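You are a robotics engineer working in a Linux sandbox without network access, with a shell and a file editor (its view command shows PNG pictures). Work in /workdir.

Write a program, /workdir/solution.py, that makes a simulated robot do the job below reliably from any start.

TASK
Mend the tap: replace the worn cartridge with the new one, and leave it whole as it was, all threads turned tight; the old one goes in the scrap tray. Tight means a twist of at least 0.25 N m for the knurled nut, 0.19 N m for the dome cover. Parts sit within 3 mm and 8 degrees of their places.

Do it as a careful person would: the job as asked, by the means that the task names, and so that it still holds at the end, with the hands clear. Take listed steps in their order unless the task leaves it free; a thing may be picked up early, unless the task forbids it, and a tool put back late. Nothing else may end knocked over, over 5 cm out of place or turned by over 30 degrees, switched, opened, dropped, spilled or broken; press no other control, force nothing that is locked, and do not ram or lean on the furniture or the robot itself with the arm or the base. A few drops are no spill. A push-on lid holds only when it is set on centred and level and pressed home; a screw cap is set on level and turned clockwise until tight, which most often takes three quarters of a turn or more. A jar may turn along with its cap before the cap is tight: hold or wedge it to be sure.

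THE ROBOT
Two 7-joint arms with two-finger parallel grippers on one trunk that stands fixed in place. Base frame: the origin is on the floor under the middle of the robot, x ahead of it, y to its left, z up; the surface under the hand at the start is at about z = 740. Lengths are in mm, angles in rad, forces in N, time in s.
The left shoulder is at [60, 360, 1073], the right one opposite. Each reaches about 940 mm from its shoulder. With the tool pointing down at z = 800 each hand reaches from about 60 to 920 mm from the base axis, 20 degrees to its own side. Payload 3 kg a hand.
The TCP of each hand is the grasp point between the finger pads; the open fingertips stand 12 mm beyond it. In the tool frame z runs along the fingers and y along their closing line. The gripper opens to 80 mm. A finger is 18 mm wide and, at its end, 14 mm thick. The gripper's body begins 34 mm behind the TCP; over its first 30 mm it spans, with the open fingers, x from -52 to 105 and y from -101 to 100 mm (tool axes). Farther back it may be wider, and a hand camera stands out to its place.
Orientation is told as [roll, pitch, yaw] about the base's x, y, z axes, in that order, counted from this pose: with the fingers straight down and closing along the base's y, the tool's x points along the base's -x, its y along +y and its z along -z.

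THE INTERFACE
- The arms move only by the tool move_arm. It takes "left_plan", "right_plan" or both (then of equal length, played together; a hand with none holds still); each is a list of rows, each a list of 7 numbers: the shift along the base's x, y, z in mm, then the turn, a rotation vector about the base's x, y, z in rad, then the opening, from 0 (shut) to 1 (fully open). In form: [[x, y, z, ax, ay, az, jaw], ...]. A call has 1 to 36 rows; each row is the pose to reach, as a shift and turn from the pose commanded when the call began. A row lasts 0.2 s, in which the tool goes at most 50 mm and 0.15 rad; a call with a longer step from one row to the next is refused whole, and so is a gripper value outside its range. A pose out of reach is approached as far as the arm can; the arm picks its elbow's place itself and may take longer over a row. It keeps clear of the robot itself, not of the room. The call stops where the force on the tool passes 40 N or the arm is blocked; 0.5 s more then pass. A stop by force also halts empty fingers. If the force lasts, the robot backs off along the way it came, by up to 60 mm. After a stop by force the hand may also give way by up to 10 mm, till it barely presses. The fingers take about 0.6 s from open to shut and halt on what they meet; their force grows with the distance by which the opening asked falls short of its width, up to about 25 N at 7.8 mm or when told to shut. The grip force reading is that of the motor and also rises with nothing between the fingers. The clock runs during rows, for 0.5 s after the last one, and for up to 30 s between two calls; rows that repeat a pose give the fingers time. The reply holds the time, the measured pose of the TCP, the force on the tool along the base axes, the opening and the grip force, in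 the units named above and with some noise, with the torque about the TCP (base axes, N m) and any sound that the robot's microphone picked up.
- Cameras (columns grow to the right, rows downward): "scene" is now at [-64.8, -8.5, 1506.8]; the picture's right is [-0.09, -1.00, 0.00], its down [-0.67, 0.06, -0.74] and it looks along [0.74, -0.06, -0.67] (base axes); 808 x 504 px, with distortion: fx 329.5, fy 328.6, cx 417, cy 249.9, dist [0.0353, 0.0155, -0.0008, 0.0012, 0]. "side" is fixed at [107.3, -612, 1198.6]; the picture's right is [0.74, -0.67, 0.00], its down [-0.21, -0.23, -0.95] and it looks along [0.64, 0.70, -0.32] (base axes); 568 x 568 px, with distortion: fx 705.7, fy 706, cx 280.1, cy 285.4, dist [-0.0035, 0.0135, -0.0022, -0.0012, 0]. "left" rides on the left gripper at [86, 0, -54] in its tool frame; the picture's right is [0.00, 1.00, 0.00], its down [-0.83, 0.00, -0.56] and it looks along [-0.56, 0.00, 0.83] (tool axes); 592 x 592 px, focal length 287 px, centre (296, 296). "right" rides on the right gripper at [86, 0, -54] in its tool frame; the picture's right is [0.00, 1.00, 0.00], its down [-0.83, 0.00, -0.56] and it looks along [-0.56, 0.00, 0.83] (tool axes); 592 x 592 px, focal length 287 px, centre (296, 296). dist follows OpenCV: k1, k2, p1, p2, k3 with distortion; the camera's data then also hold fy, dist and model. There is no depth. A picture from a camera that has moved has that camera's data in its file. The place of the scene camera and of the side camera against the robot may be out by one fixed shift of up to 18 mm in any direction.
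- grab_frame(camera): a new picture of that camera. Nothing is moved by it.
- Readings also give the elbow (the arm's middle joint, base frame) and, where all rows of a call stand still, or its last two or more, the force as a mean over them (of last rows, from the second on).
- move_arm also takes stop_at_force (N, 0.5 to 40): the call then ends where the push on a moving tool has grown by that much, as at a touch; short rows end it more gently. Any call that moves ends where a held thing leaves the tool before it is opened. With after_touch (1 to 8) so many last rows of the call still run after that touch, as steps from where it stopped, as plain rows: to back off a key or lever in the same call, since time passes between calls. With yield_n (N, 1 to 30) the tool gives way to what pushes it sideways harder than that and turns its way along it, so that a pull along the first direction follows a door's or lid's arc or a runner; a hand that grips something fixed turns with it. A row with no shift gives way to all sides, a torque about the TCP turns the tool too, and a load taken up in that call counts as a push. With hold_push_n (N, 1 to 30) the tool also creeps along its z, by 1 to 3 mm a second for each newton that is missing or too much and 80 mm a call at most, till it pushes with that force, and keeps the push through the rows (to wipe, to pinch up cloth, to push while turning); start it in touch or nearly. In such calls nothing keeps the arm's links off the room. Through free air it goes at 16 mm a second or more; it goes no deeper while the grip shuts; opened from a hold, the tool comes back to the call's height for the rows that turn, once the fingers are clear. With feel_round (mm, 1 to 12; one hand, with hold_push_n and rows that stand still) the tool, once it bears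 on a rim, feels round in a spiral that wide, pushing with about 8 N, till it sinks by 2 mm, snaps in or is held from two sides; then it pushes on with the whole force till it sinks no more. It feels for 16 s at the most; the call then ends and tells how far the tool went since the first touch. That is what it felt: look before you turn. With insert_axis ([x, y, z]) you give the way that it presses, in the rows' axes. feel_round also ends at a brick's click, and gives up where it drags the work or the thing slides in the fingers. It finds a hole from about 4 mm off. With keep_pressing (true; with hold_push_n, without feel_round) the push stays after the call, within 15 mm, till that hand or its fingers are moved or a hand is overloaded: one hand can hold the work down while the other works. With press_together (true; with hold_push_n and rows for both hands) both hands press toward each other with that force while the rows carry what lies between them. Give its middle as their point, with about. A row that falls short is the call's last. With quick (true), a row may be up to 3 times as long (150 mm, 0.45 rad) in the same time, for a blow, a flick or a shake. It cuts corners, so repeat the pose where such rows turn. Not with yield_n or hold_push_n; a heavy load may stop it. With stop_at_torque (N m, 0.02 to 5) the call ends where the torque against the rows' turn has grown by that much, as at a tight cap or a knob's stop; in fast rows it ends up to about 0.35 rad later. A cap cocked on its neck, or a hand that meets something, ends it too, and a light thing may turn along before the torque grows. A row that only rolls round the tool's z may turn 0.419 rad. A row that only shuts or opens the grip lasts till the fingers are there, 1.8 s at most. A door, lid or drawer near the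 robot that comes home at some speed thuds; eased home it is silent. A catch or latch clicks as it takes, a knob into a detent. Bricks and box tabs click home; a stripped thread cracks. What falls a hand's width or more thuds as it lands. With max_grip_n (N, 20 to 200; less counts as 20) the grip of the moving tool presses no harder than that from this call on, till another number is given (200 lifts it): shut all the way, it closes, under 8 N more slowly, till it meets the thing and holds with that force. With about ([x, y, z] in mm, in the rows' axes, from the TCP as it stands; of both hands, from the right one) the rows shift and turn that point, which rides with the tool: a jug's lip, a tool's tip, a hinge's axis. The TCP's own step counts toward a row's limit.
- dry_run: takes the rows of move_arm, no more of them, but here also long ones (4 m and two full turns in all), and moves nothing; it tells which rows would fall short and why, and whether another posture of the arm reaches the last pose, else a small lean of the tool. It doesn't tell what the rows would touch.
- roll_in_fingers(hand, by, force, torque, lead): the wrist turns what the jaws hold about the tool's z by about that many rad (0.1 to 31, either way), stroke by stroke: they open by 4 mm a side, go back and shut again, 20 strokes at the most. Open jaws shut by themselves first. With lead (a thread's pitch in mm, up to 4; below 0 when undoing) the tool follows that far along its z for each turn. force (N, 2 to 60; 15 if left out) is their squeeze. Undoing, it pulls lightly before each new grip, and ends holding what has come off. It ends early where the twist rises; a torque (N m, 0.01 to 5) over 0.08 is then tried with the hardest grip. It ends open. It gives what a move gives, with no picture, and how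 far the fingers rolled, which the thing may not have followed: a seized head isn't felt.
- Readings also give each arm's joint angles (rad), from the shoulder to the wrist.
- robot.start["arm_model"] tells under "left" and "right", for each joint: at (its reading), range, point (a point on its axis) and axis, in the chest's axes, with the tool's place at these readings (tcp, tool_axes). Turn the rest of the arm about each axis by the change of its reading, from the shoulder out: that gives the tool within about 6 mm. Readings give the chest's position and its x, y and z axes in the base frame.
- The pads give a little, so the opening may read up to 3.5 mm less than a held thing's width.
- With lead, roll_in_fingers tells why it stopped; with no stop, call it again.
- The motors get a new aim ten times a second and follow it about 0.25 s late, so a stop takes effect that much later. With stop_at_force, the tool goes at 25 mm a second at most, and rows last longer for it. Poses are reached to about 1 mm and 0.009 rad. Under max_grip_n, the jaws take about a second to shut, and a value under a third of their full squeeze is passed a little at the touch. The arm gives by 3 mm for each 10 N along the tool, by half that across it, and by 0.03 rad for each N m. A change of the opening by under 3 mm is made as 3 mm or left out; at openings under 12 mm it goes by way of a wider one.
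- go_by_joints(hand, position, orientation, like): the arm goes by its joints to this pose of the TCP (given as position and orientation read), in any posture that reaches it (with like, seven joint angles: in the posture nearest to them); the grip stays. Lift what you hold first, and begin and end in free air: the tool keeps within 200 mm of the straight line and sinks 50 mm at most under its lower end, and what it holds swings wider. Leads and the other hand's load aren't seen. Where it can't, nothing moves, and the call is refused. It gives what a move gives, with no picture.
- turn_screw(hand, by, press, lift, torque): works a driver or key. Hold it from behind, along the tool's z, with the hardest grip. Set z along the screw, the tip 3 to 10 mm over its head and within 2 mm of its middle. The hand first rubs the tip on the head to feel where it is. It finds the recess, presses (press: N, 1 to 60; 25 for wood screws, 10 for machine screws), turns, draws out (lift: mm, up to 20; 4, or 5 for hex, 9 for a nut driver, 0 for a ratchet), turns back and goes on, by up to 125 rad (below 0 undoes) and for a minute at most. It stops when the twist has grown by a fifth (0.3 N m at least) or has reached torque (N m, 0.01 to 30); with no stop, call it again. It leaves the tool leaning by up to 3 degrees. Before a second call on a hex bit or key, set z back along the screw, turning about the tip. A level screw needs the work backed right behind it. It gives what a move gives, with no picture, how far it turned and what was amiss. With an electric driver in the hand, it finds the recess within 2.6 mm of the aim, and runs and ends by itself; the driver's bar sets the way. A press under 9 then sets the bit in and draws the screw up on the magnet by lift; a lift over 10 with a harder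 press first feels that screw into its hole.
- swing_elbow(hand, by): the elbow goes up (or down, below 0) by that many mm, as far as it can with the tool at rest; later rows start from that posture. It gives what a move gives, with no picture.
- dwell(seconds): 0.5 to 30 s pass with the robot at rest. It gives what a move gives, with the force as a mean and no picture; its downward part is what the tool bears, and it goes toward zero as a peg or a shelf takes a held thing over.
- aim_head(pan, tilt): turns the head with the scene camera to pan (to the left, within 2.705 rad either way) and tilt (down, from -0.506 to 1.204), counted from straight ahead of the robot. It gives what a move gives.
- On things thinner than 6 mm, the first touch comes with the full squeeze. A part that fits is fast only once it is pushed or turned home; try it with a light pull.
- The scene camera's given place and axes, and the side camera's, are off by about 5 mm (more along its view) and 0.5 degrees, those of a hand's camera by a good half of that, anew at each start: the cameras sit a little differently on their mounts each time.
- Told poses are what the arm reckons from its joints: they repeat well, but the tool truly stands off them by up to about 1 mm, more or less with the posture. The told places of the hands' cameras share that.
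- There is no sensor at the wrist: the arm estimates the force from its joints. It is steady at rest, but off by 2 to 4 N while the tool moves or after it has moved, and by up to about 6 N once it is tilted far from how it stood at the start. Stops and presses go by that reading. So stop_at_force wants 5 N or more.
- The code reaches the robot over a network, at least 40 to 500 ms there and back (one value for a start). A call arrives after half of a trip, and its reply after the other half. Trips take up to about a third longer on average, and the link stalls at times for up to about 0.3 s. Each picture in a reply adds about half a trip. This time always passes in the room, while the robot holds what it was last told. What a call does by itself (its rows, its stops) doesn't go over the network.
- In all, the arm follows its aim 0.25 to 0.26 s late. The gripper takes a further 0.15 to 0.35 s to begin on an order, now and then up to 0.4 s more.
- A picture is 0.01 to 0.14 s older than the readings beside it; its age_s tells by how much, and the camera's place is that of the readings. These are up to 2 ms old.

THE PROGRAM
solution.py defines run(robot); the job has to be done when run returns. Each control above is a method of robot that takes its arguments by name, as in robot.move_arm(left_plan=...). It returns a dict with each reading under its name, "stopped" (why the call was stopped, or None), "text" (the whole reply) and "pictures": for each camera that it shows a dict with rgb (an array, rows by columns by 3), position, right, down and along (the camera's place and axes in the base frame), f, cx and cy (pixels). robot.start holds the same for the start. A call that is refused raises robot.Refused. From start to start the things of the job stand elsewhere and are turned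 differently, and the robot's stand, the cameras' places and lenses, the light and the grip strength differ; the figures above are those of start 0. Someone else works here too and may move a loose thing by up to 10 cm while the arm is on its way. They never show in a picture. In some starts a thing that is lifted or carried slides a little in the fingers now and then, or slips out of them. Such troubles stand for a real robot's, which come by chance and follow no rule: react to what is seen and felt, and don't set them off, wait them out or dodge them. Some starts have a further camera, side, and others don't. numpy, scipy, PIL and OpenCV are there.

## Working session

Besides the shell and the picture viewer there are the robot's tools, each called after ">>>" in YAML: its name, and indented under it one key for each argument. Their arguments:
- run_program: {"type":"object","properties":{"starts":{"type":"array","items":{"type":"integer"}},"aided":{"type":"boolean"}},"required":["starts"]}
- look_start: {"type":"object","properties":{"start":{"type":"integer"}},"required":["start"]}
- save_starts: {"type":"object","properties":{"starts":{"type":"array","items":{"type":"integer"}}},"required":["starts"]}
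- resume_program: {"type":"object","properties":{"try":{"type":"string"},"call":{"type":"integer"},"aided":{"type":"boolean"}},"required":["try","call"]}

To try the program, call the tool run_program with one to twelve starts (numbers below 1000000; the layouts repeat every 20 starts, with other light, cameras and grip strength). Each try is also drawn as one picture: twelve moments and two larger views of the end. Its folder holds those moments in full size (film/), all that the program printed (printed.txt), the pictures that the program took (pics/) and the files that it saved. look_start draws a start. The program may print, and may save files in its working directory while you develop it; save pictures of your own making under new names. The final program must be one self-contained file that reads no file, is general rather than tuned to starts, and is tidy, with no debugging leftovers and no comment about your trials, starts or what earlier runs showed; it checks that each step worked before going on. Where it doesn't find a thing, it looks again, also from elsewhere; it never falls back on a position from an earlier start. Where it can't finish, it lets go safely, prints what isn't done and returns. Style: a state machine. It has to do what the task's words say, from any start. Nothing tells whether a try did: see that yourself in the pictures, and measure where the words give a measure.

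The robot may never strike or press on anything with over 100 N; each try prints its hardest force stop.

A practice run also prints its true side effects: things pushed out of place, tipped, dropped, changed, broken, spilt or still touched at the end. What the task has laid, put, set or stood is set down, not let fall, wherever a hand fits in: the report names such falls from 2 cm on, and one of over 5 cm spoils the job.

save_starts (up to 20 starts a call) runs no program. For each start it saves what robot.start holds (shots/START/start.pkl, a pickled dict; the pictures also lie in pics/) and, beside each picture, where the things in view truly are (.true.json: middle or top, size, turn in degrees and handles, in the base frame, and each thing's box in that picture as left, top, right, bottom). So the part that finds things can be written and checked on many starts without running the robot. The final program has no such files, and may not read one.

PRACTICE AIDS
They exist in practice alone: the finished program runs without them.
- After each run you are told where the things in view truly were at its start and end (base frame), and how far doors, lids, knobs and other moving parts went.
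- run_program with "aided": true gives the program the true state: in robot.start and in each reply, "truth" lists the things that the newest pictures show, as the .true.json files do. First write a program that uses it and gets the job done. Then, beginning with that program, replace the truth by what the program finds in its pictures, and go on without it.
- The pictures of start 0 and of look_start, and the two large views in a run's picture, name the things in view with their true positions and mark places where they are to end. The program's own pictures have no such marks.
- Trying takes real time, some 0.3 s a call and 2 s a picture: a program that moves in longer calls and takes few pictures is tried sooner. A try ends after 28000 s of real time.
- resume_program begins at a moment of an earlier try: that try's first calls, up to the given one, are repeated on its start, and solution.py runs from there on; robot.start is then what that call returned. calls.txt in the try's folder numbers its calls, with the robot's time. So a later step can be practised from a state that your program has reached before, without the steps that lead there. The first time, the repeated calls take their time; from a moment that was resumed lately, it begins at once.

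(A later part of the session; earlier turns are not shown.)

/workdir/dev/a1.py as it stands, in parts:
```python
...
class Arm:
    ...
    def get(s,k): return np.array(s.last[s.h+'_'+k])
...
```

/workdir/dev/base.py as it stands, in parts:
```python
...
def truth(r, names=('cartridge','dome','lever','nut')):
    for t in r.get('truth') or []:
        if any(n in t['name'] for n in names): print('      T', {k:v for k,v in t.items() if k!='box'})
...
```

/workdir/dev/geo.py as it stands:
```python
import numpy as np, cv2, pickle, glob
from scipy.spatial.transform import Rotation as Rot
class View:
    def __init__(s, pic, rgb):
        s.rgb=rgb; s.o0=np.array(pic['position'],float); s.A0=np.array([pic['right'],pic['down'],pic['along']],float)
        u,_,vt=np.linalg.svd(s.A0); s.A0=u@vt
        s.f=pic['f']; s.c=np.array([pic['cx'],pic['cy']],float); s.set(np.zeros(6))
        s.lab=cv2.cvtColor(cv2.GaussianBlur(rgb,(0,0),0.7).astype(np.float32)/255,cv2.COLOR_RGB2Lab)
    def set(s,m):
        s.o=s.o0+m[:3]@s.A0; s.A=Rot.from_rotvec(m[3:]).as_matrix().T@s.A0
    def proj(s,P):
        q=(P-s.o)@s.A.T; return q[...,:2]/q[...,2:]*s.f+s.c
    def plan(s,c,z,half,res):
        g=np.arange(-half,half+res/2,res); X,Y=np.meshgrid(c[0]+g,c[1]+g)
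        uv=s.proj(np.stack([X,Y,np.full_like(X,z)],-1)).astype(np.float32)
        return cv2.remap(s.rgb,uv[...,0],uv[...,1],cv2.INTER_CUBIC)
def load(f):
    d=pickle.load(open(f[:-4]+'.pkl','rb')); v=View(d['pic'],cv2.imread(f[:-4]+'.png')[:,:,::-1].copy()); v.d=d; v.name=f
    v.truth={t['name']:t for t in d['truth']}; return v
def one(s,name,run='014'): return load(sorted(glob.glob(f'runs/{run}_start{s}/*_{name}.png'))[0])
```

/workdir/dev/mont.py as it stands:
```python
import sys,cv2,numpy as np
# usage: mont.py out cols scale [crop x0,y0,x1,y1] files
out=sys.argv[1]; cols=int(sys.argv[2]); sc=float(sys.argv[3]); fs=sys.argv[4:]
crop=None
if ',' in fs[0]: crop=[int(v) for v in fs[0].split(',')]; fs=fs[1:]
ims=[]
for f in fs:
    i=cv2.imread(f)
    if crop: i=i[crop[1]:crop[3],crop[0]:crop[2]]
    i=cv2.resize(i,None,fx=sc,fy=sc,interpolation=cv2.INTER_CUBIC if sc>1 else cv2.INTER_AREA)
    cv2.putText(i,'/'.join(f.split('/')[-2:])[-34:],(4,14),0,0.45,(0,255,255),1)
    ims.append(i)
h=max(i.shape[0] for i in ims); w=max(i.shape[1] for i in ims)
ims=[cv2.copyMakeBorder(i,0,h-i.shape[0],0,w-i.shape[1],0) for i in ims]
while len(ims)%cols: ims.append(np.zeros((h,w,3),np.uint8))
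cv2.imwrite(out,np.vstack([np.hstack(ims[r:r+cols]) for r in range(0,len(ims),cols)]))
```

View /workdir/v/m1.png

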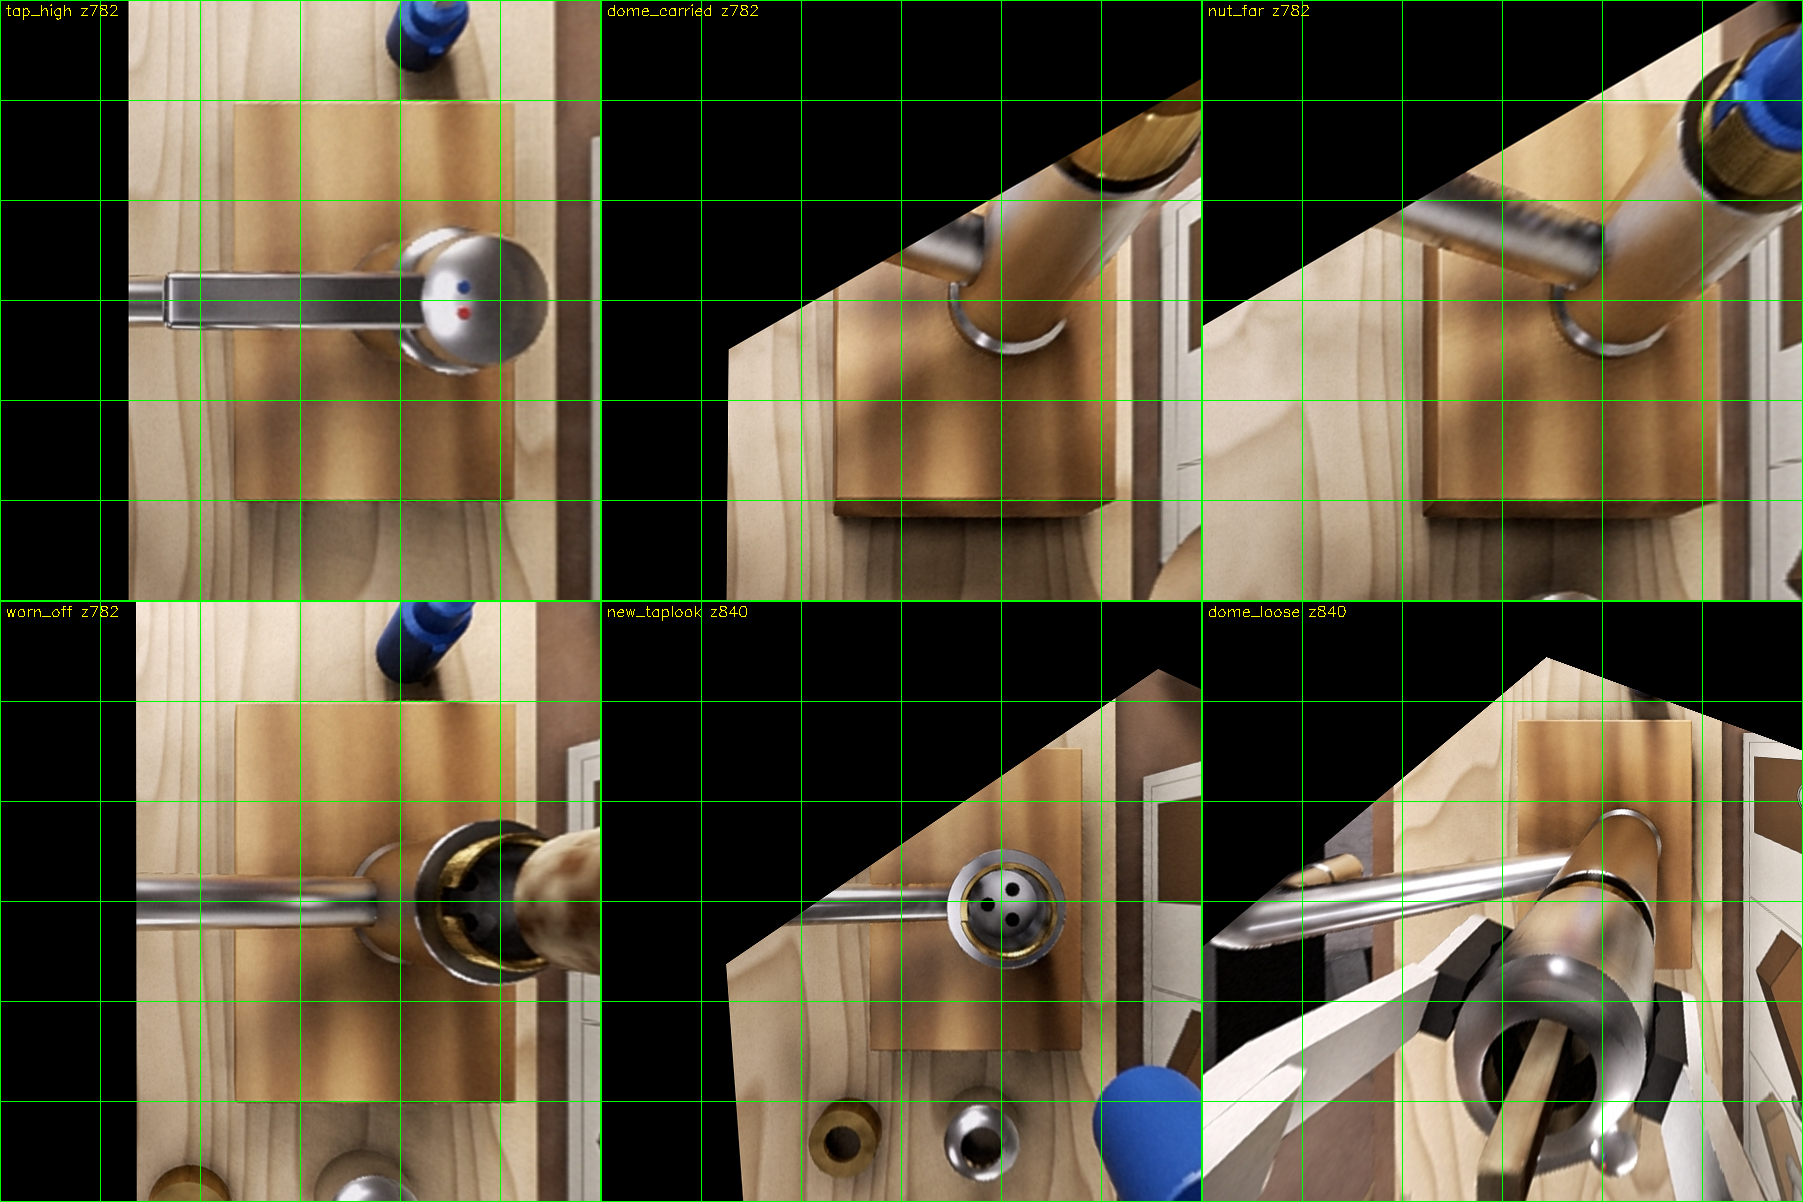

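```bash
cd /workdir && cat >> dev/geo.py <<'E'
def ring(r,z,n=48,c=(0,0)):
    a=(np.arange(n)+.5)*2*np.pi/n
    return np.c_[c[0]+r*np.cos(a),c[1]+r*np.sin(a),np.full(n,z*1.0),-np.sin(a),np.cos(a),0*a]
def line(a,b,n):
    a,b=np.array(a,float),np.array(b,float); t=(np.arange(n)+.5)/n
    return np.c_[a+t[:,None]*(b-a),np.tile((b-a)/np.linalg.norm(b-a),(n,1))]
def rect(x0,x1,y0,y1,z,n):
    c=[(x0,y0,z),(x1,y0,z),(x1,y1,z),(x0,y1,z)]
    return np.vstack([line(c[i],c[(i+1)%4],n) for i in range(4)])
def place(E,p,yaw=0):
    R=Rot.from_rotvec([0,0,yaw]).as_matrix(); return np.c_[E[:,:3]@R.T+p,E[:,3:]@R.T]
def edges(v,E,reach):
    uv=v.proj(E[:,:3]); t=v.proj(E[:,:3]+.1*E[:,3:])-uv; t/=np.linalg.norm(t,axis=1,keepdims=True); n=t[:,::-1]*[1,-1]
    s=np.arange(-reach-1,reach+1.01,.5); prof=0
    for k in (-1.5,0,1.5):
        q=(uv[:,None]+s[None,:,None]*n[:,None]+k*t[:,None]).astype(np.float32)
        prof=prof+cv2.remap(v.lab,q[...,0],q[...,1],cv2.INTER_LINEAR)/3
    g=np.linalg.norm((prof[:,2:]-prof[:,:-2])*[1,1.5,1.5],axis=2); s=s[1:-1]
    pk=(g[:,1:-1]>=g[:,:-2])&(g[:,1:-1]>g[:,2:])
    sc=pk*np.minimum(g[:,1:-1],12)*np.exp(-.5*(s[1:-1]/reach)**2*2)
    j=sc.argmax(1)+1; i=np.arange(len(E)); a,b,c=g[i,j-1],g[i,j],g[i,j+1]
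    off=s[j]+.25*(a-c)/np.minimum(a-2*b+c,-1e-6)
    ok=(sc.max(1)>0)&(b>1.5)&(uv.min(1)>6)&(uv[:,0]<586)&(uv[:,1]<530)&((E[:,:3]-v.o)@v.A[2]>20)
    return uv+off[:,None]*n,n,np.where(ok,np.minimum(b/6,1),0)
def fit(model,x0,sig,reaches=(6,6,4,3,2,2),verbose=False):
    x=np.array(x0,float); x0=x.copy(); sig=np.array(sig,float)
    for reach in reaches:
        obs=[edges(v,E,reach) for v,E in model(x)]
        w0=np.concatenate([o[2] for o in obs])
        def res(x): return np.concatenate([((v.proj(E[:,:3])-o[0])*o[1]).sum(1) for (v,E),o in zip(model(x),obs)])
        r=np.nan_to_num(res(x)); J=np.nan_to_num(np.stack([(res(x+np.eye(len(x))[i]*sig[i]*1e-3)-r)/1e-3 for i in range(len(x))],1))
        d=np.zeros(len(x))
        for it in range(6):
            e=r+J@d; w=w0*np.clip(1-(e/max(reach*.8,1.5))**2,0,1)**2
            d=-np.linalg.solve(J.T@(J*w[:,None])+np.eye(len(x)),J.T@(w*r)+(x-x0)/sig)
        x=x+d*sig
    e=r+J@d
    return x,(w0*(abs(e)<1)).mean(),np.sqrt((w*e*e).sum()/w.sum())
def draw(v,E,crop=None,sc=2,col=(0,255,0)):
    im=cv2.resize(v.rgb,None,fx=sc,fy=sc,interpolation=cv2.INTER_CUBIC)
    for u in v.proj(E[:,:3]):
        if np.abs(u).max()<2000: cv2.circle(im,tuple(((u+.5)*sc-.5).round().astype(int)),1,col,-1)
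    if crop is not None:
        c=(v.proj(np.array(crop[0],float))*sc).astype(int); h=crop[1]
        im=cv2.copyMakeBorder(im,h,h,h,h,0); c=np.clip(c,0,592*sc); im=im[c[1]:c[1]+2*h,c[0]:c[0]+2*h]
    return im
def sheet(ims,cols,f='v/m1.png'):
    ims=list(ims)
    while len(ims)%cols: ims.append(ims[0]*0)
    cv2.imwrite(f,np.vstack([np.hstack(ims[i:i+cols]) for i in range(0,len(ims),cols)])[:,:,::-1])
AX={1:(690,45),2:(640,145),3:(640,95),4:(590,95),5:(690,95),6:(590,245)}
E
cat > /tmp/a.py <<'E'
import sys; sys.path.insert(0,'dev')
from geo import *
np.set_printoptions(precision=2,suppress=True,linewidth=150)
M={}
for s in range(1,7):
    vs=[load(f) for f in sorted(glob.glob(f'runs/014_start{s}/0[1-4]*.png'))]
    def model(x):
        for v in vs: v.set(x[:6])
        E=place(rect(-85,55,-100,100,30,30),[AX[s][0]+x[6],AX[s][1]+x[7],752],x[8]); return [(v,E) for v in vs]
    x,q,rms=fit(model,np.zeros(9),[3,3,3,.005,.005,.005,1,1,.005],(8,8,6,4,3,2,2)); print(s,x[:3],x[3:6]*1000,x[6:8],x[8]*1000,round(q,2),round(rms,2)); M[s]=x
    for v in vs:
        def m1(y): return [(v,place(rect(-85,55,-100,100,30,30),[AX[s][0]+y[0],AX[s][1]+y[1],752+y[2]],y[3]))]
        y,q,rms=fit(m1,[x[6],x[7],0,x[8]],[3,3,3,.02],(3,2,2)); print('     ',y[:3],round(y[3]*1000,1),round(q,2),round(rms,2))
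pickle.dump(M,open('/tmp/M.pkl','wb'))
E
python /tmp/a.py
```

```text
1 [1.99 1.73 3.7 ] [ 0.74  2.43 -1.02] [ 0.37 -1.08] -1.3474490642216832 0.69 0.38
      [ 0.41 -1.11 -0.3 ] 0.1 0.88 0.31
      [ 0.39 -1.2   0.64] -0.9 0.64 0.44
      [ 0.33 -1.03 -0.26] -1.3 0.69 0.35
      [ 0.22 -1.12  0.38] -0.4 0.58 0.34
2 [ 1.63 -0.75  4.94] [4.19 4.93 0.37] [ 0.14 -0.84] -0.2888569640519949 0.7 0.36
      [ 0.34 -1.   -0.53] 1.2 0.87 0.36
      [-0.12 -0.87  0.35] -0.0 0.6 0.34
      [ 0.16 -0.86 -0.22] -1.8 0.72 0.26
      [-0.1  -0.68  0.73] -1.0 0.64 0.29
3 [-1.14  2.22  2.91] [-7.76  0.05  0.62] [ 0.45 -1.19] 1.9954805367436088 0.63 0.4
      [ 0.63 -1.44 -0.99] 3.5 0.79 0.32
      [ 0.32 -1.43  0.48] 1.6 0.55 0.36
      [ 0.43 -1.08 -0.52] 3.1 0.65 0.29
      [ 0.07 -0.79  1.38] 1.3 0.56 0.3
4 [-0.34 -2.3  -1.58] [-0.53  0.55 -0.06] [-0.73 -0.16] 1.386177601634129 0.69 0.34
      [-0.83 -0.3   0.13] 0.5 0.77 0.32
      [-0.64  0.03 -0.01] -2.2 0.62 0.37
      [-0.66 -0.16 -0.18] 2.0 0.62 0.27
      [-0.72 -0.13  0.11] 2.0 0.72 0.32
5 [ 0.09  3.58 -1.23] [4.34 3.01 3.44] [-0.14 -0.29] 4.866829377425175 0.69 0.4
      [-0.09 -0.58 -0.75] 5.0 0.84 0.34
      [-0.06 -0.24  0.24] 4.9 0.59 0.37
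      [-0.14 -0.15 -0.86] 5.1 0.69 0.41
      [-0.16 -0.2   0.48] 5.5 0.74 0.39
6 [ 1.21 -0.48  0.51] [ 3.1   2.06 -2.18] [ 1.34 -0.87] -1.2186703139059158 0.75 0.35
      [ 1.71 -0.93 -0.87] -3.6 0.86 0.43
      [ 1.3  -0.89  0.16] -1.5 0.64 0.32
      [ 1.37 -0.93 -0.35] -2.8 0.74 0.27
      [ 1.39 -0.69  0.51] -0.5 0.87 0.29
```

```bash
cd /workdir && cat > /tmp/b.py <<'E'
import sys; sys.path.insert(0,'dev')
from geo import *
np.set_printoptions(precision=2,suppress=True,linewidth=170)
M=pickle.load(open('/tmp/M.pkl','rb'))
NAMES={'lever':'mixer lever','dome':'dome cover','nut':'knurled nut','worn':'worn cartridge','new':'new cartridge','tray':'scrap tray','tap':'old mixer tap'}
def tp(v,k):
    t=v.truth[NAMES[k]]; c=np.array(t['centre'],float); a=np.radians(t['yaw']-90); d=np.array([np.cos(a),np.sin(a),0])
    c=c-d*{'lever':39.3,'new':1.5,'worn':1.5,'tap':64}.get(k,0); c[2]=t['foot_top_z'][0]; return c,a
def hidden(v,P,p,solid):
    d=v.o-P; d/=np.linalg.norm(d,axis=1,keepdims=True)
    q=P[:,None]+d[:,None]*np.arange(1.5,70,1.5)[None,:,None]-p; r=np.hypot(q[...,0],q[...,1]); h=np.zeros(len(P),bool)
    for r0,r1,z0,z1 in solid: h|=((r>r0+.3)&(r<r1-.3)&(q[...,2]>z0+.3)&(q[...,2]<z1-.3)).any(1)
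    return h
def measure(k,names,geom,g0,solid,starts=(2,3,4,5,6),half=110):
    items=[]
    for s in starts:
        for n in names:
            try: v=one(s,n); p,a=tp(v,k)
            except Exception: continue
            v.set(M[s][:6]); p[:2]+=M[s][6:8]; E=place(geom(np.array(g0)),p,a); items.append((v,p,a,~hidden(v,E[:,:3],p,solid)))
    G=len(g0)
    def model(x):
        E=geom(x[:G]); return [(v,place(E[m],p+x[G+4*i:G+4*i+3],a+x[G+4*i+3])) for i,(v,p,a,m) in enumerate(items)]
    x,q,rms=fit(model,np.r_[g0,np.zeros(4*len(items))],np.r_[np.full(G,3.),np.tile([.3,.3,.2,.005],len(items))],(6,5,4,3,2,2))
    print(k,x[:G],round(q,2),round(rms,2),'shift rms',x[G:].reshape(-1,4).std(0))
    return [draw(v,E,(p+[0,0,solid[-1][3]*.6],half*2),2) for (v,E),(_,p,_,_) in zip(model(x),items) if 'start4' in v.name]
if __name__=='__main__':
  ims=[]
  ims+=measure('nut',['nut_on','nut_near','nut_lifted','nut_around'],lambda g:np.vstack([ring(g[0],g[1]),ring(g[2],g[3]),ring(g[4],g[5])]),[24.3,14,13,14,24.3,0],[(13,24.5,0,14)])
  ims+=measure('dome',['dome_on','dome_near','dome_lifted','dome_around'],lambda g:np.vstack([ring(g[0],g[1]),ring(g[2],g[3]),ring(g[4],g[5])]),[27.3,19,14.5,25,27.5,0],[(14.5,27.5,0,19),(14.5,20,19,25)])
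  ims+=measure('new',['new_on','new_near','new_lifted','new_around'],lambda g:np.vstack([ring(g[0],g[1]),ring(g[2],g[3]),ring(g[4],g[5]),rect(-g[6],g[6],-g[6],g[6],g[7],6),rect(17.5,g[8],-g[9],g[9],g[10],3)[:9]]),[17.5,37,12.2,53,17.5,0,4.5,72,20.5,3.5,37],[(0,17.5,0,37),(0,12.2,37,53),(0,5,53,72)])
  ims+=measure('lever',['tap_cal','lever_near','lever_lifted','lever_parked'],lambda g:np.vstack([ring(g[0],g[1]),ring(g[2],g[3],10,(g[4],g[5])),ring(g[2],g[3],10,(g[4],-g[5])),line((25,g[6],g[7]),(g[8],g[9],g[10]),15),line((25,-g[6],g[7]),(g[8],-g[9],g[10]),15),line((g[8],g[9],g[10]),(g[8],-g[9],g[10]),6)]),[21,23,2,27,7,4.2,9,24,101,8,33],[(0,21,0,23),(0,10,23,26)])
  sheet(ims,4)
E
time python /tmp/b.py
```

```text
nut [23.68 13.17 12.89 13.11 24.08 -1.36] 0.82 0.36 shift rms [0.47 0.32 0.36 0.  ]
dome [25.88 20.39 14.2  24.19 27.42 -0.88] 0.9 0.29 shift rms [0.43 0.41 0.25 0.  ]
new [17.6  37.59 11.54 50.57 17.44 -0.15  4.41 70.08 20.16  3.34 35.76] 0.66 0.43 shift rms [0.58 0.48 0.34 0.  ]
lever [19.93 22.24  1.72 27.64  8.5   3.91  8.31 22.44 98.8   7.64 34.55] 0.79 0.37 shift rms [0.37 0.24 0.17 0.01]
real	0m3.031s
user	0m4.540s
sys	0m0.289s
```

View /workdir/v/m1.png

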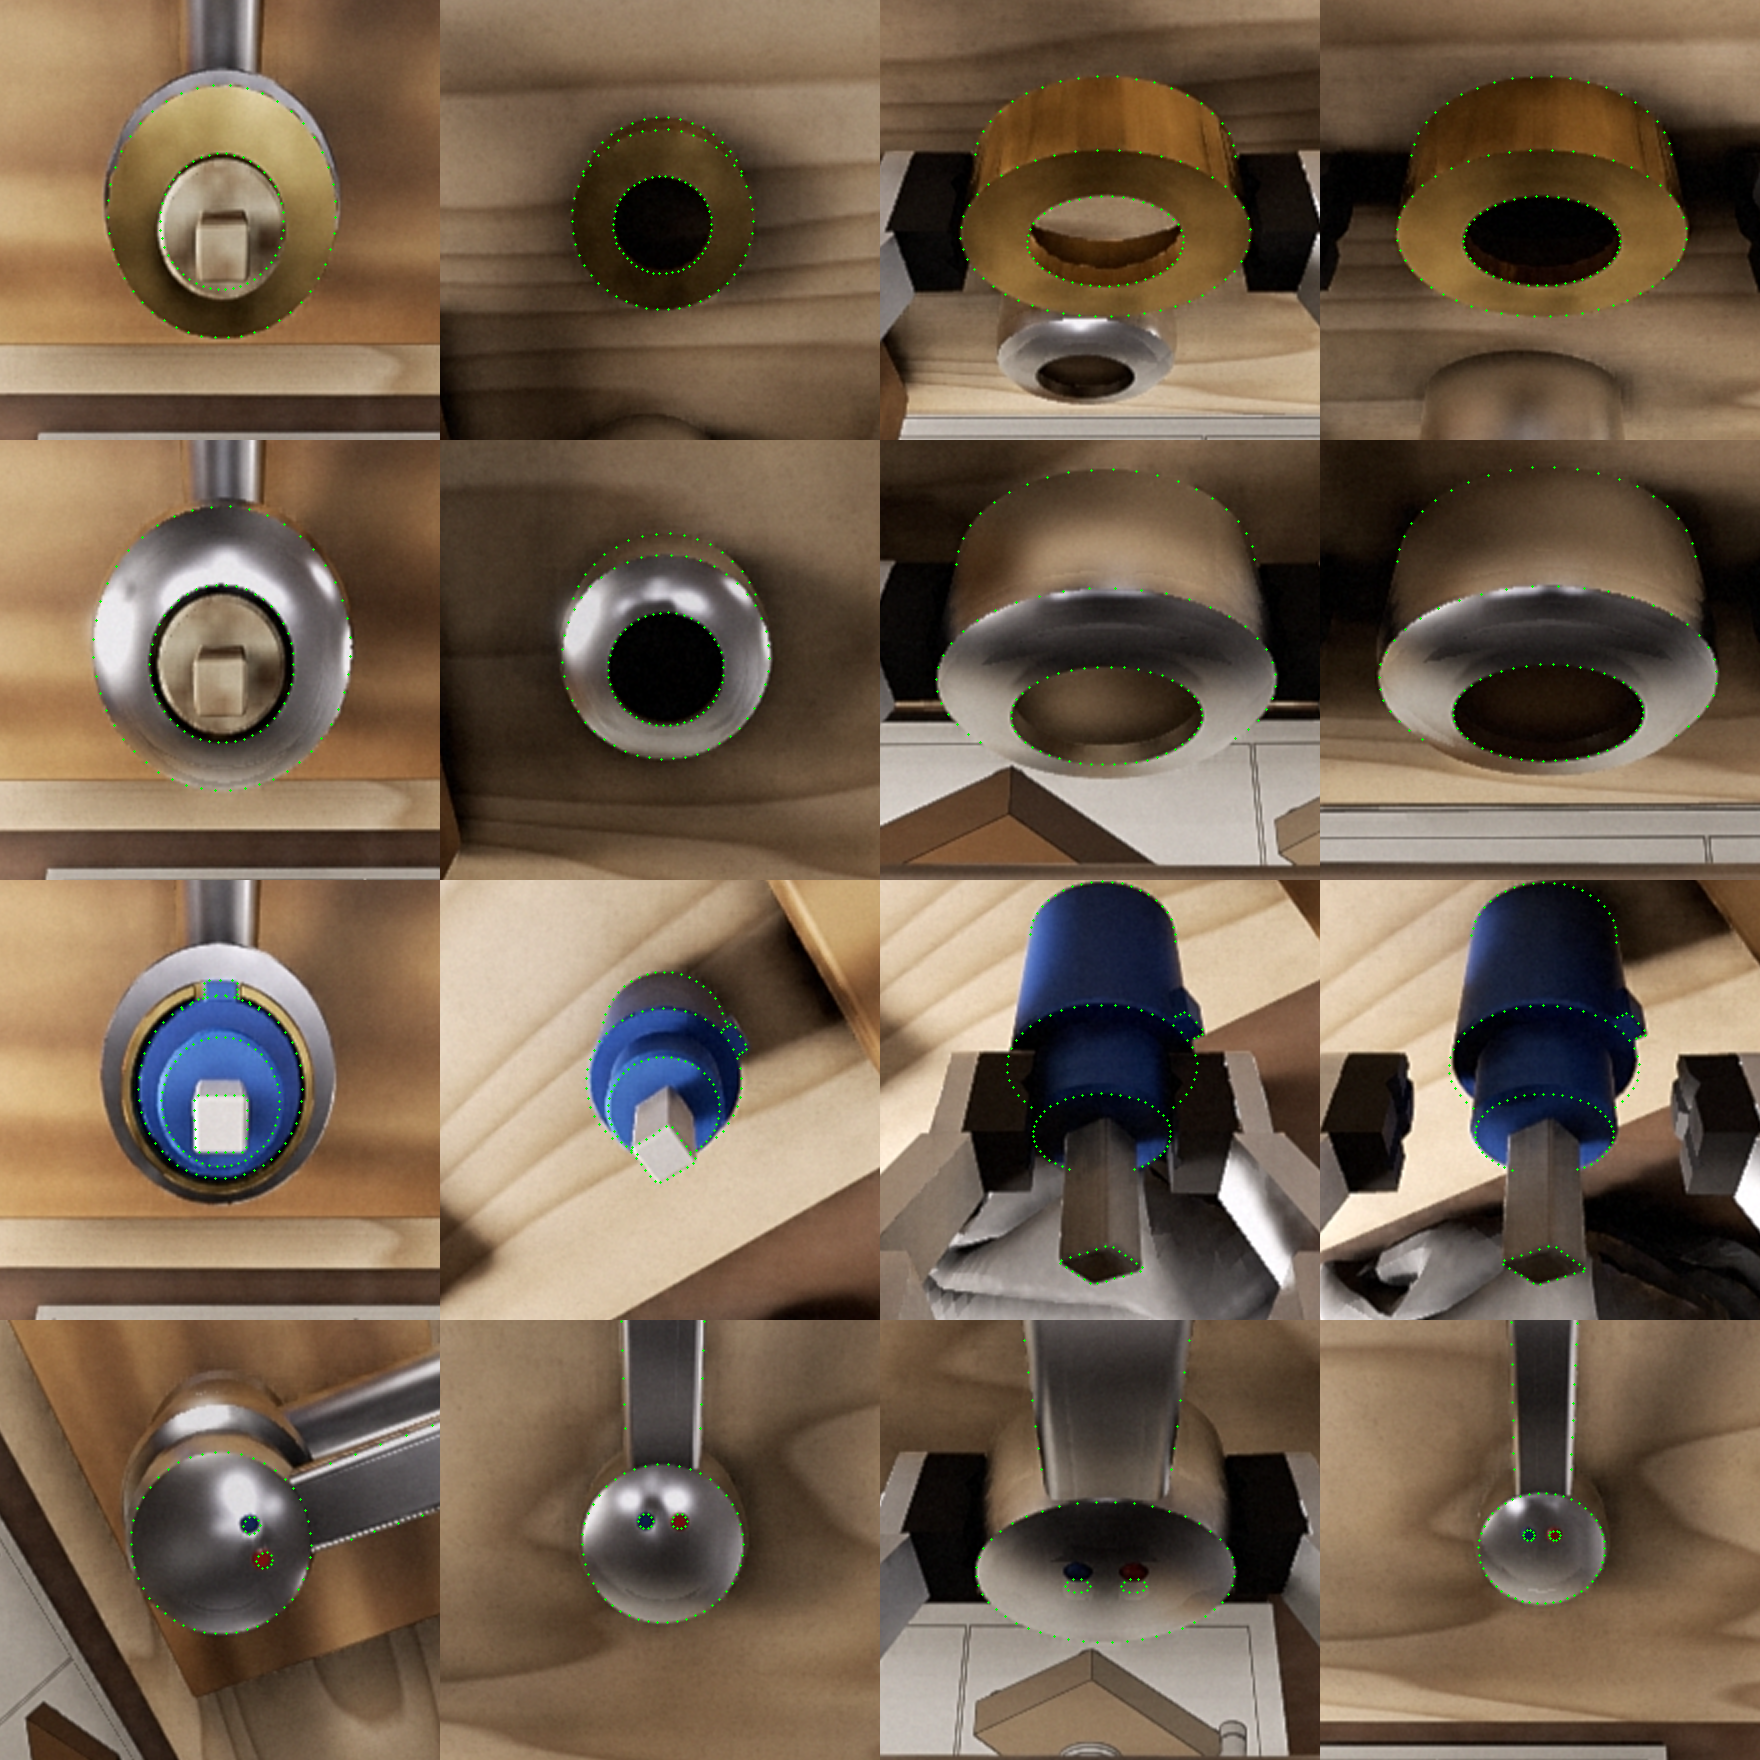

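```bash
cd /workdir && cat > /tmp/c.py <<'E'
import sys; sys.path.insert(0,'dev'); sys.path.insert(0,'/tmp')
from b import *
geo={
'nut':(['nut_on','nut_near','nut_lifted','nut_around','nut_far','nut_done'],lambda g:np.vstack([ring(g[0],g[1]),ring(g[2],g[3]),ring(g[4],0)]),[23.8,14,13,14,24.1],[(13,24.5,0,14)]),
'dome':(['dome_on','dome_near','dome_lifted','dome_around','dome_far','dome_done'],lambda g:np.vstack([ring(g[0],g[1]),ring(g[2],g[3]),ring(g[4],0)]),[26,21.3,14.2,25,27.5],[(14.5,27.5,0,19),(14.5,20,19,25)]),
'new':(['new_on','new_near','new_lifted','new_around','new_far'],lambda g:np.vstack([ring(g[0],g[1]),ring(g[2],g[3]),ring(g[4],0),rect(-g[5],g[5],-g[5],g[5],g[6],6),rect(17.5,g[7],-g[8],g[8],g[9],3)[:9]]),[17.5,38,12,52,17.5,4.5,72,20.5,3.5,37.5],[(0,17.5,0,37),(0,12.2,37,53),(0,5,53,72)]),
'lever':(['tap_high','tap_cal','lever_near','lever_lifted','lever_parked','lever_far'],lambda g:np.vstack([ring(g[0],g[1]),ring(g[2],g[3],10,(g[4],g[5])),ring(g[2],g[3],10,(g[4],-g[5])),line((25,g[6],g[7]),(g[8],g[9],g[10]),15),line((25,-g[6],g[7]),(g[8],-g[9],g[10]),15),line((g[8],g[9],g[10]),(g[8],-g[9],g[10]),6)]),[20,23,1.8,26,8,4,8.5,23,100,8,34],[(0,21,0,22),(0,10,22,25)]),
'tap':(['worn_on','new_on','new_taplook','nut_taplook','worn_off'],lambda g:np.vstack([ring(g[0],g[1]),ring(g[2],g[3]),ring(g[4],g[5])]),[27.2,104,20.5,116,18.3,116],[(18,27.5,30,104),(18,20.5,104,116)]),
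'block':(['tap_high','tap_cal','dome_on','nut_on','worn_off','new_taplook','dome_off','nut_off'],lambda g:rect(-g[0],g[1],-g[2],g[2],g[3],20),[55,85,100,30],[(0,27.5,30,130)]),
}
items=[]; G={}; x0=[]; sig=[]
for k,(n,f,g0,so) in geo.items(): G[k]=slice(len(x0),len(x0)+len(g0)); x0+=g0; sig+=[2]*len(g0)
S={}
for s in (2,4,5,6):
    S[s]=len(x0); x0+=list(M[s][:8]); sig+=[3,3,3,.005,.005,.005,1,1]
    for k,(names,f,g0,so) in geo.items():
        for n in names:
          for fn in sorted(glob.glob(f'runs/014_start{s}/*_{n}.png')):
            try: v=load(fn); p,a=tp(v,'tap' if k=='block' else k)
            except Exception: continue
            v.set(M[s][:6]); E=place(f(np.array(g0)),p,a); items.append((s,k,v,p,a,~hidden(v,E[:,:3],p,so),len(x0))); x0+=[0,0,0,0]; sig+=[.35,.35,.25,.005]
def model(x):
    E={k:geo[k][1](x[G[k]]) for k in geo}; out=[]
    for s,k,v,p,a,m,i in items:
        v.set(x[S[s]:S[s]+6]); out.append((v,place(E[k][m],p+x[i:i+3]+[*x[S[s]+6:S[s]+8],0],a+x[i+3])))
    return out
x,q,rms=fit(model,x0,sig,(5,4,3,2,2)); print(q,rms)
for k in geo: print(k,x[G[k]])
for s in S: print(s,x[S[s]:S[s]+3],x[S[s]+3:S[s]+6]*1000,x[S[s]+6:S[s]+8]); M[s][:8]=x[S[s]:S[s]+8]
pickle.dump(M,open('/tmp/M2.pkl','wb'))
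sheet([draw(v,E,(it[3]+[0,0,geo[it[1]][3][-1][3]*.8],220),2) for (v,E),it in zip(model(x),items) if it[0]==5 and it[1] in('tap','lever')][1:13],4)
E
time python /tmp/c.py
```

```text
0.8002706078643672 0.3399158031651124
nut [23.75 14.48 12.89 14.41 24.17]
dome [25.98 21.42 14.25 25.31 27.47]
new [17.42 38.09 12.5  52.12 17.22  4.45 71.24 20.21  3.36 36.69]
lever [19.99 23.17  1.83 26.68  8.05  4.01  8.38 22.75 98.82  8.11 34.44]
tap [ 27.07 103.85  20.89 114.71  18.74 115.36]
block [55.15 84.56 99.79 32.08]
2 [ 1.04 -1.01  3.21] [-0.53  5.74  1.07] [ 0.12 -0.8 ]
4 [ 0.03 -1.49 -2.46] [-1.65 -1.19  1.06] [-0.49  0.39]
5 [ 0.47  2.61 -2.4 ] [-0.75  0.11  7.04] [-0.27  0.12]
6 [ 1.03  0.09 -1.13] [ 1.29  2.96 -0.97] [ 1.14 -0.65]
real	0m38.561s
user	0m43.451s
sys	0m2.199s
```

```bash
cd /workdir
for s in 1 2 3 4 5 6; do echo "-- $s"; grep -E "^(grip|pull)" runs/014_start$s/printed.txt | head -7 | awk '/^grip/{n++} n<2' | cut -c1-150 | sed 's/\[[-0-9., ]*\] F/F/'; grep -E "snap|twist " runs/014_start$s/printed.txt | cut -c1-170| sed 's/\[[-0-9., ]*\] F/F/' | grep -v roll_in; done; cat runs/014_start3/printed.txt | grep roll_in | cut -c1-330
```

```text
-- 1
grip t 23.7 [690.0, 44.9, 899.7] e [ 0.  -0.1 -0.3] F [-0.9, -0.9, -1.6] Mz 0.0 op 43.4 36.9 
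pull t 24.8 [689.9, 44.9, 899.7] e [-0.1 -0.1 -3.3] F [0.2, -1.7, -8.7] Mz 0.01 op 43.4 36.6 
pull t 25.9 [689.9, 44.9, 899.7] e [-0.1 -0.1 -6.3] F [0.2, -2.0, -17.2] Mz 0.0 op 43.4 37.7 
pull t 27.0 [692.4, 43.7, 916.0] e [ 2.4 -1.3  7. ] F [-3.0, 2.4, 2.2] Mz -0.26 op 43.4 36.9 ['heard: pop']
-- 2
grip t 24.6 [640.5, 144.8, 899.8] e [ 0.5 -0.2 -0.2] F [4.2, -0.1, -0.1] Mz 0.08 op 43.6 40.0 
pull t 25.5 [640.4, 144.8, 899.9] e [ 0.4 -0.2 -3.1] F [6.1, -1.0, -6.0] Mz 0.07 op 43.6 39.9 
pull t 26.5 [640.2, 144.8, 900.0] e [ 0.2 -0.2 -6. ] F [4.4, -1.0, -10.6] Mz 0.09 op 43.6 39.4 
pull t 27.5 [640.1, 145.1, 908.9] e [ 0.1  0.1 -0.1] F [0.8, 1.1, -1.7] Mz -0.06 op 43.6 40.1 ['heard: pop']
twist 0.36
twist 1.15
go t 592.7 [640.1, 146.1, 923.4] e [0.1 0.1 8.4] F [-5.2, 2.2, 17.3] Mz 0.26 op 0.0 30.6 ['heard: snap']
-- 3
grip t 23.0 [640.2, 94.7, 899.8] e [ 0.2 -0.3 -0.2] F [-2.7, 1.2, 1.2] Mz -0.02 op 43.3 41.5 
pull t 24.0 [640.2, 94.7, 899.8] e [ 0.2 -0.3 -3.2] F [-1.5, 0.3, -6.2] Mz -0.03 op 43.3 42.3 
pull t 25.0 [640.1, 94.7, 899.9] e [ 0.1 -0.3 -6.1] F [-1.7, -0.2, -15.0] Mz -0.04 op 43.3 41.8 
pull t 26.0 [640.8, 94.1, 912.5] e [ 0.8 -0.9  3.5] F [-4.5, -0.3, -2.6] Mz 0.04 op 43.3 41.9 ['heard: pop']
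-- 4
grip t 22.6 [590.6, 94.9, 900.7] e [ 0.6 -0.1  0.7] F [1.7, 0.6, -0.9] Mz 0.13 op 43.3 43.3 
pull t 23.6 [590.6, 94.9, 900.7] e [ 0.6 -0.1 -2.3] F [2.2, 0.1, -5.9] Mz 0.16 op 43.3 43.3 
pull t 24.6 [590.6, 94.9, 900.7] e [ 0.6 -0.1 -5.3] F [3.6, -0.8, -13.5] Mz 0.16 op 43.3 43.1 
pull t 25.6 [590.7, 94.4, 909.8] e [ 0.7 -0.6  0.8] F [0.2, 0.9, -2.4] Mz 0.27 op 43.3 42.7 ['heard: pop']
twist 0.67
twist 0.33
go t 572.0 [589.6, 94.4, 924.3] e [ 0.6 -0.5 13.3] F [-5.5, 1.3, 30.1] Mz 0.13 op 0.0 31.0 ['heard: snap']
-- 5
grip t 21.0 [690.1, 95.4, 899.7] e [ 0.1  0.4 -0.3] F [-0.5, 1.1, 0.0] Mz 0.02 op 43.5 26.3 
pull t 22.0 [690.1, 95.4, 899.7] e [ 0.1  0.4 -3.3] F [1.2, 0.9, -5.3] Mz 0.03 op 43.5 26.9 
pull t 23.0 [690.1, 95.4, 899.7] e [ 0.1  0.4 -6.3] F [3.7, -0.3, -11.0] Mz 0.02 op 43.5 26.7 
pull t 23.9 [690.3, 94.7, 909.5] e [ 0.3 -0.3  0.5] F [-0.9, -0.2, -1.5] Mz -0.15 op 43.5 27.2 ['heard: pop']
twist 0.14
twist 0.68
go t 594.1 [691.8, 96.1, 924.5] e [-0.2  0.1  9.5] F [-7.3, 2.9, 17.8] Mz -0.05 op 0.0 18.4 ['heard: snap']
-- 6
grip t 22.0 [589.8, 244.4, 900.0] e [-0.2 -0.6  0. ] F [-0.1, -1.8, 0.6] Mz 0.13 op 43.4 34.2 
pull t 23.0 [589.8, 244.4, 900.0] e [-0.2 -0.6 -3. ] F [2.3, -2.5, -5.6] Mz 0.13 op 43.4 33.6 
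pull t 24.0 [589.2, 244.4, 900.3] e [-0.8 -0.6 -5.7] F [2.8, -2.9, -11.2] Mz 0.14 op 43.4 34.6 
pull t 25.0 [588.4, 244.4, 900.6] e [-1.6 -0.6 -8.4] F [1.0, -1.5, -14.3] Mz 0.09 op 43.4 34.4 
pull t 26.0 [590.5, 244.9, 912.0] e [ 0.5 -0.1  0. ] F [-2.8, 0.4, -2.0] Mz 0.01 op 43.4 34.0 ['heard: pop']
twist 0.48
twist 1.04
go t 554.5 [592.0, 246.4, 924.5] e [ 0.  -0.6  9.5] F [-6.4, 3.0, 21.5] Mz 0.05 op 0.0 25.6 ['heard: snap']
roll_in_fingers t 117.3 [639.9, 95.3, 877.7] e [0. 0. 0.] [-0.012, 0.002, 1.754] F [-2.3, -0.1, -1.8] Mz -0.06 op 55.0 25.6 ['fingers rolled: -14.329', 'strokes: 7', 'stopped: it has come off its thread and is still held']
roll_in_fingers t 202.2 [640.3, 94.8, 873.8] e [0. 0. 0.] [0.012, 0.009, 1.749] F [-1.8, 0.9, -0.1] Mz 0.0 op 73.2 0.1 ['fingers rolled: -14.312', 'strokes: 6']
roll_in_fingers t 291.5 [640.0, 95.2, 876.5] e [0. 0. 0.] [-0.009, -0.025, -1.925] F [-0.2, -0.1, -0.6] Mz 0.06 op 72.7 0.1 ['fingers rolled: -10.385', 'strokes: 8', 'stopped: it turns too hard, or the strokes slip, at about 1.04 N m']
roll_in_fingers t 362.5 [639.8, 99.1, 881.7] e [0. 0. 0.] [0.019, 0.009, 1.895] F [-2.1, 0.1, -2.2] Mz -0.06 op 72.0 0.1 ['fingers rolled: -13.282', 'strokes: 7']
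roll_in_fingers t 463.4 [656.2, 120.0, 886.1] e [0. 0. 0.] [-0.014, 0.021, 0.243] F [-2.0, -0.3, 1.2] Mz -0.03 op 0.0 31.9 ['fingers rolled: -12.479', 'strokes: 7', 'stopped: the grip shut on nothing']
```

```bash
cd /workdir && python - <<'E'
import pickle,numpy as np
d=pickle.load(open('shots/0/start.pkl','rb'))
print([k for k in d]); 
for h in ('left','right'):
    m=d['arm_model'][h]; print(h,{k:(v if k!='joints' else [(j['at'],j['range']) for j in v]) for k,v in m.items()} if isinstance(m,dict) else m)
print({k:(v if k!='rgb' else v.shape) for k,v in d['pictures']['scene'].items()})
print(d['text'][:1500])
E
grep -m3 -r "allow a turn" runs/*/printed.txt runs/*/calls.txt | head -3 | cut -c1-300; python dev/mont.py v/m1.png 5 0.55 shots/{0,1,2,3,4,5,6,7,8,9,10,11,12,13,14,15,16,17,18,19}/pics/000_left.png
```

```text
['stopped', 'text', 'time_s', 'left_position', 'left_orientation', 'left_force', 'left_moment', 'left_opening', 'left_grasp_force', 'left_joint angles', 'left_elbow', 'right_position', 'right_orientation', 'right_force', 'right_moment', 'right_opening', 'right_grasp_force', 'right_joint angles', 'right_elbow', 'chest position', 'chest axes', 'head pan, tilt', 'pictures', 'arm_model']
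left {'at': [0.10926, -0.20211, 0.10681, 2.06106, 0.02217, 1.28229, 0.20769], 'range': [[-2.86234, 2.86234], [-1.72788, 1.72788], [-2.86234, 2.86234], [0.10472, 3.03687], [-2.86234, 2.86234], [-0.57596, 3.12414], [-3.64774, 2.07694]], 'point': [[60.0, 360.0, 0.0], [60.0, 360.0, 0.0], [-3.0, 366.9, 309.6], [75.9, 349.4, 326.0], [458.7, 266.9, 295.6], [458.7, 266.9, 295.6], [544.7, 248.8, 188.5]], 'axis': [[0.0, 0.0, -1.0], [0.1091, 0.994, 0.0], [0.1995, -0.0219, -0.9797], [0.2122, 0.977, 0.0214], [-0.9379, 0.1975, 0.2852], [0.2061, 0.9785, 0.0002], [0.0007, -0.0003, 1.0]], 'slides': [False, False, False, False, False, False, False], 'tcp': [544.7, 248.8, 88.5], 'tool_axes': [[-1.0, -0.0001, 0.0007], [-0.0001, 1.0, 0.0003], [-0.0007, 0.0003, -1.0]]}
right {'at': [0.16476, 0.15307, 0.08238, 1.76732, -0.01344, 1.22173, 0.25133], 'range': [[-2.86234, 2.86234], [-1.72788, 1.72788], [-2.86234, 2.86234], [0.10472, 3.03687], [-2.86234, 2.86234], [-0.57596, 3.12414], [-3.64774, 2.07694]], 'point': [[60.0, -360.0, 0.0], [60.0, -360.0, 0.0], [107.5, -352.1, 312.3], [186.6, -332.1, 299.8], [563.7, -236.6, 245.9], [563.7, -236.6, 245.9], [649.0, -214.8, 138.9]], 'axis': [[0.0, 0.0, 1.0], [-0.164, 0.9865, 0.0], [0.1504, 0.025, 0.9883], [-0.2437, 0.9698, 0.0126], [0.9103, 0.2332, -0.342], [-0.2482, 0.9687, -0.0001], [0.0, -0.0001, -1.0]], 'slides': [False, False, False, False, False, False, False], 'tcp': [649.0, -214.8, 38.9], 'tool_axes': [[-1.0, 0.0005, 0.0], [0.0005, 1.0, -0.0001], [0.0, -0.0001, -1.0]]}
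{'position': array([ -64.8,   -8.5, 1506.8]), 'right': array([-0.0859, -0.9963,  0.    ]), 'down': array([-0.6675,  0.0575, -0.7424]), 'along': array([ 0.7397, -0.0638, -0.6699]), 'f': 329.5, 'cx': 417.0, 'cy': 249.9, 'fy': 328.6, 'dist': array([ 0.0353,  0.0155, -0.0008,  0.0012,  0.    ]), 'model': 'radial', 'age_s': 0.028, 'rgb': (504, 808, 3)}
time_s: 0.0
left_position: [544.8, 248.9, 1161.4]
left_orientation: [0.0, 0.0, 0.0]
left_force: [-0.1, 0.1, 0.0]
left_moment: [-0.01, -0.01, 0.0]
left_opening: 79.9
left_grasp_force: 0.1
left_joint angles: [0.11, -0.202, 0.106, 2.061, 0.023, 1.283, 0.208]
left_elbow: [76.0, 348.9, 1399.1]
right_position: [648.9, -214.9, 1112.0]
right_orientation: [0.0, 0.0, 0.0]
right_force: [0.0, -0.1, 0.0]
right_moment: [-0.02, 0.02, -0.02]
right_opening: 79.9
right_grasp_force: 0.2
right_joint angles: [0.164, 0.154, 0.082, 1.768, -0.014, 1.222, 0.251]
right_elbow: [186.0, -331.9, 1373.1]
chest position: [-0.1, 0.1, 1073.0]
chest axes: [[1.0, -0.0002, 0.0], [0.0002, 1.0, 0.0], [0.0, 0.0, 1.0]]
head pan, tilt: [-0.086, 0.735]
runs/002_start0/printed.txt:      ["left joints allow a turn about the tool's z of: [4.538, -2.443]"]
runs/002_start0/printed.txt:dict_keys(['stopped', 'text', 'time_s', 'left_position', 'left_orientation', 'left_force', 'left_moment', 'left_opening', 'left_grasp_force', 'left_joint angles', 'left_elbow', 'right_position', 'right_orientation', 'right_force', 'right_moment', 'right_opening', 'right_g
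runs/002_start0/printed.txt:left joints allow a turn about the tool's z of: [4.538, -2.443]
```

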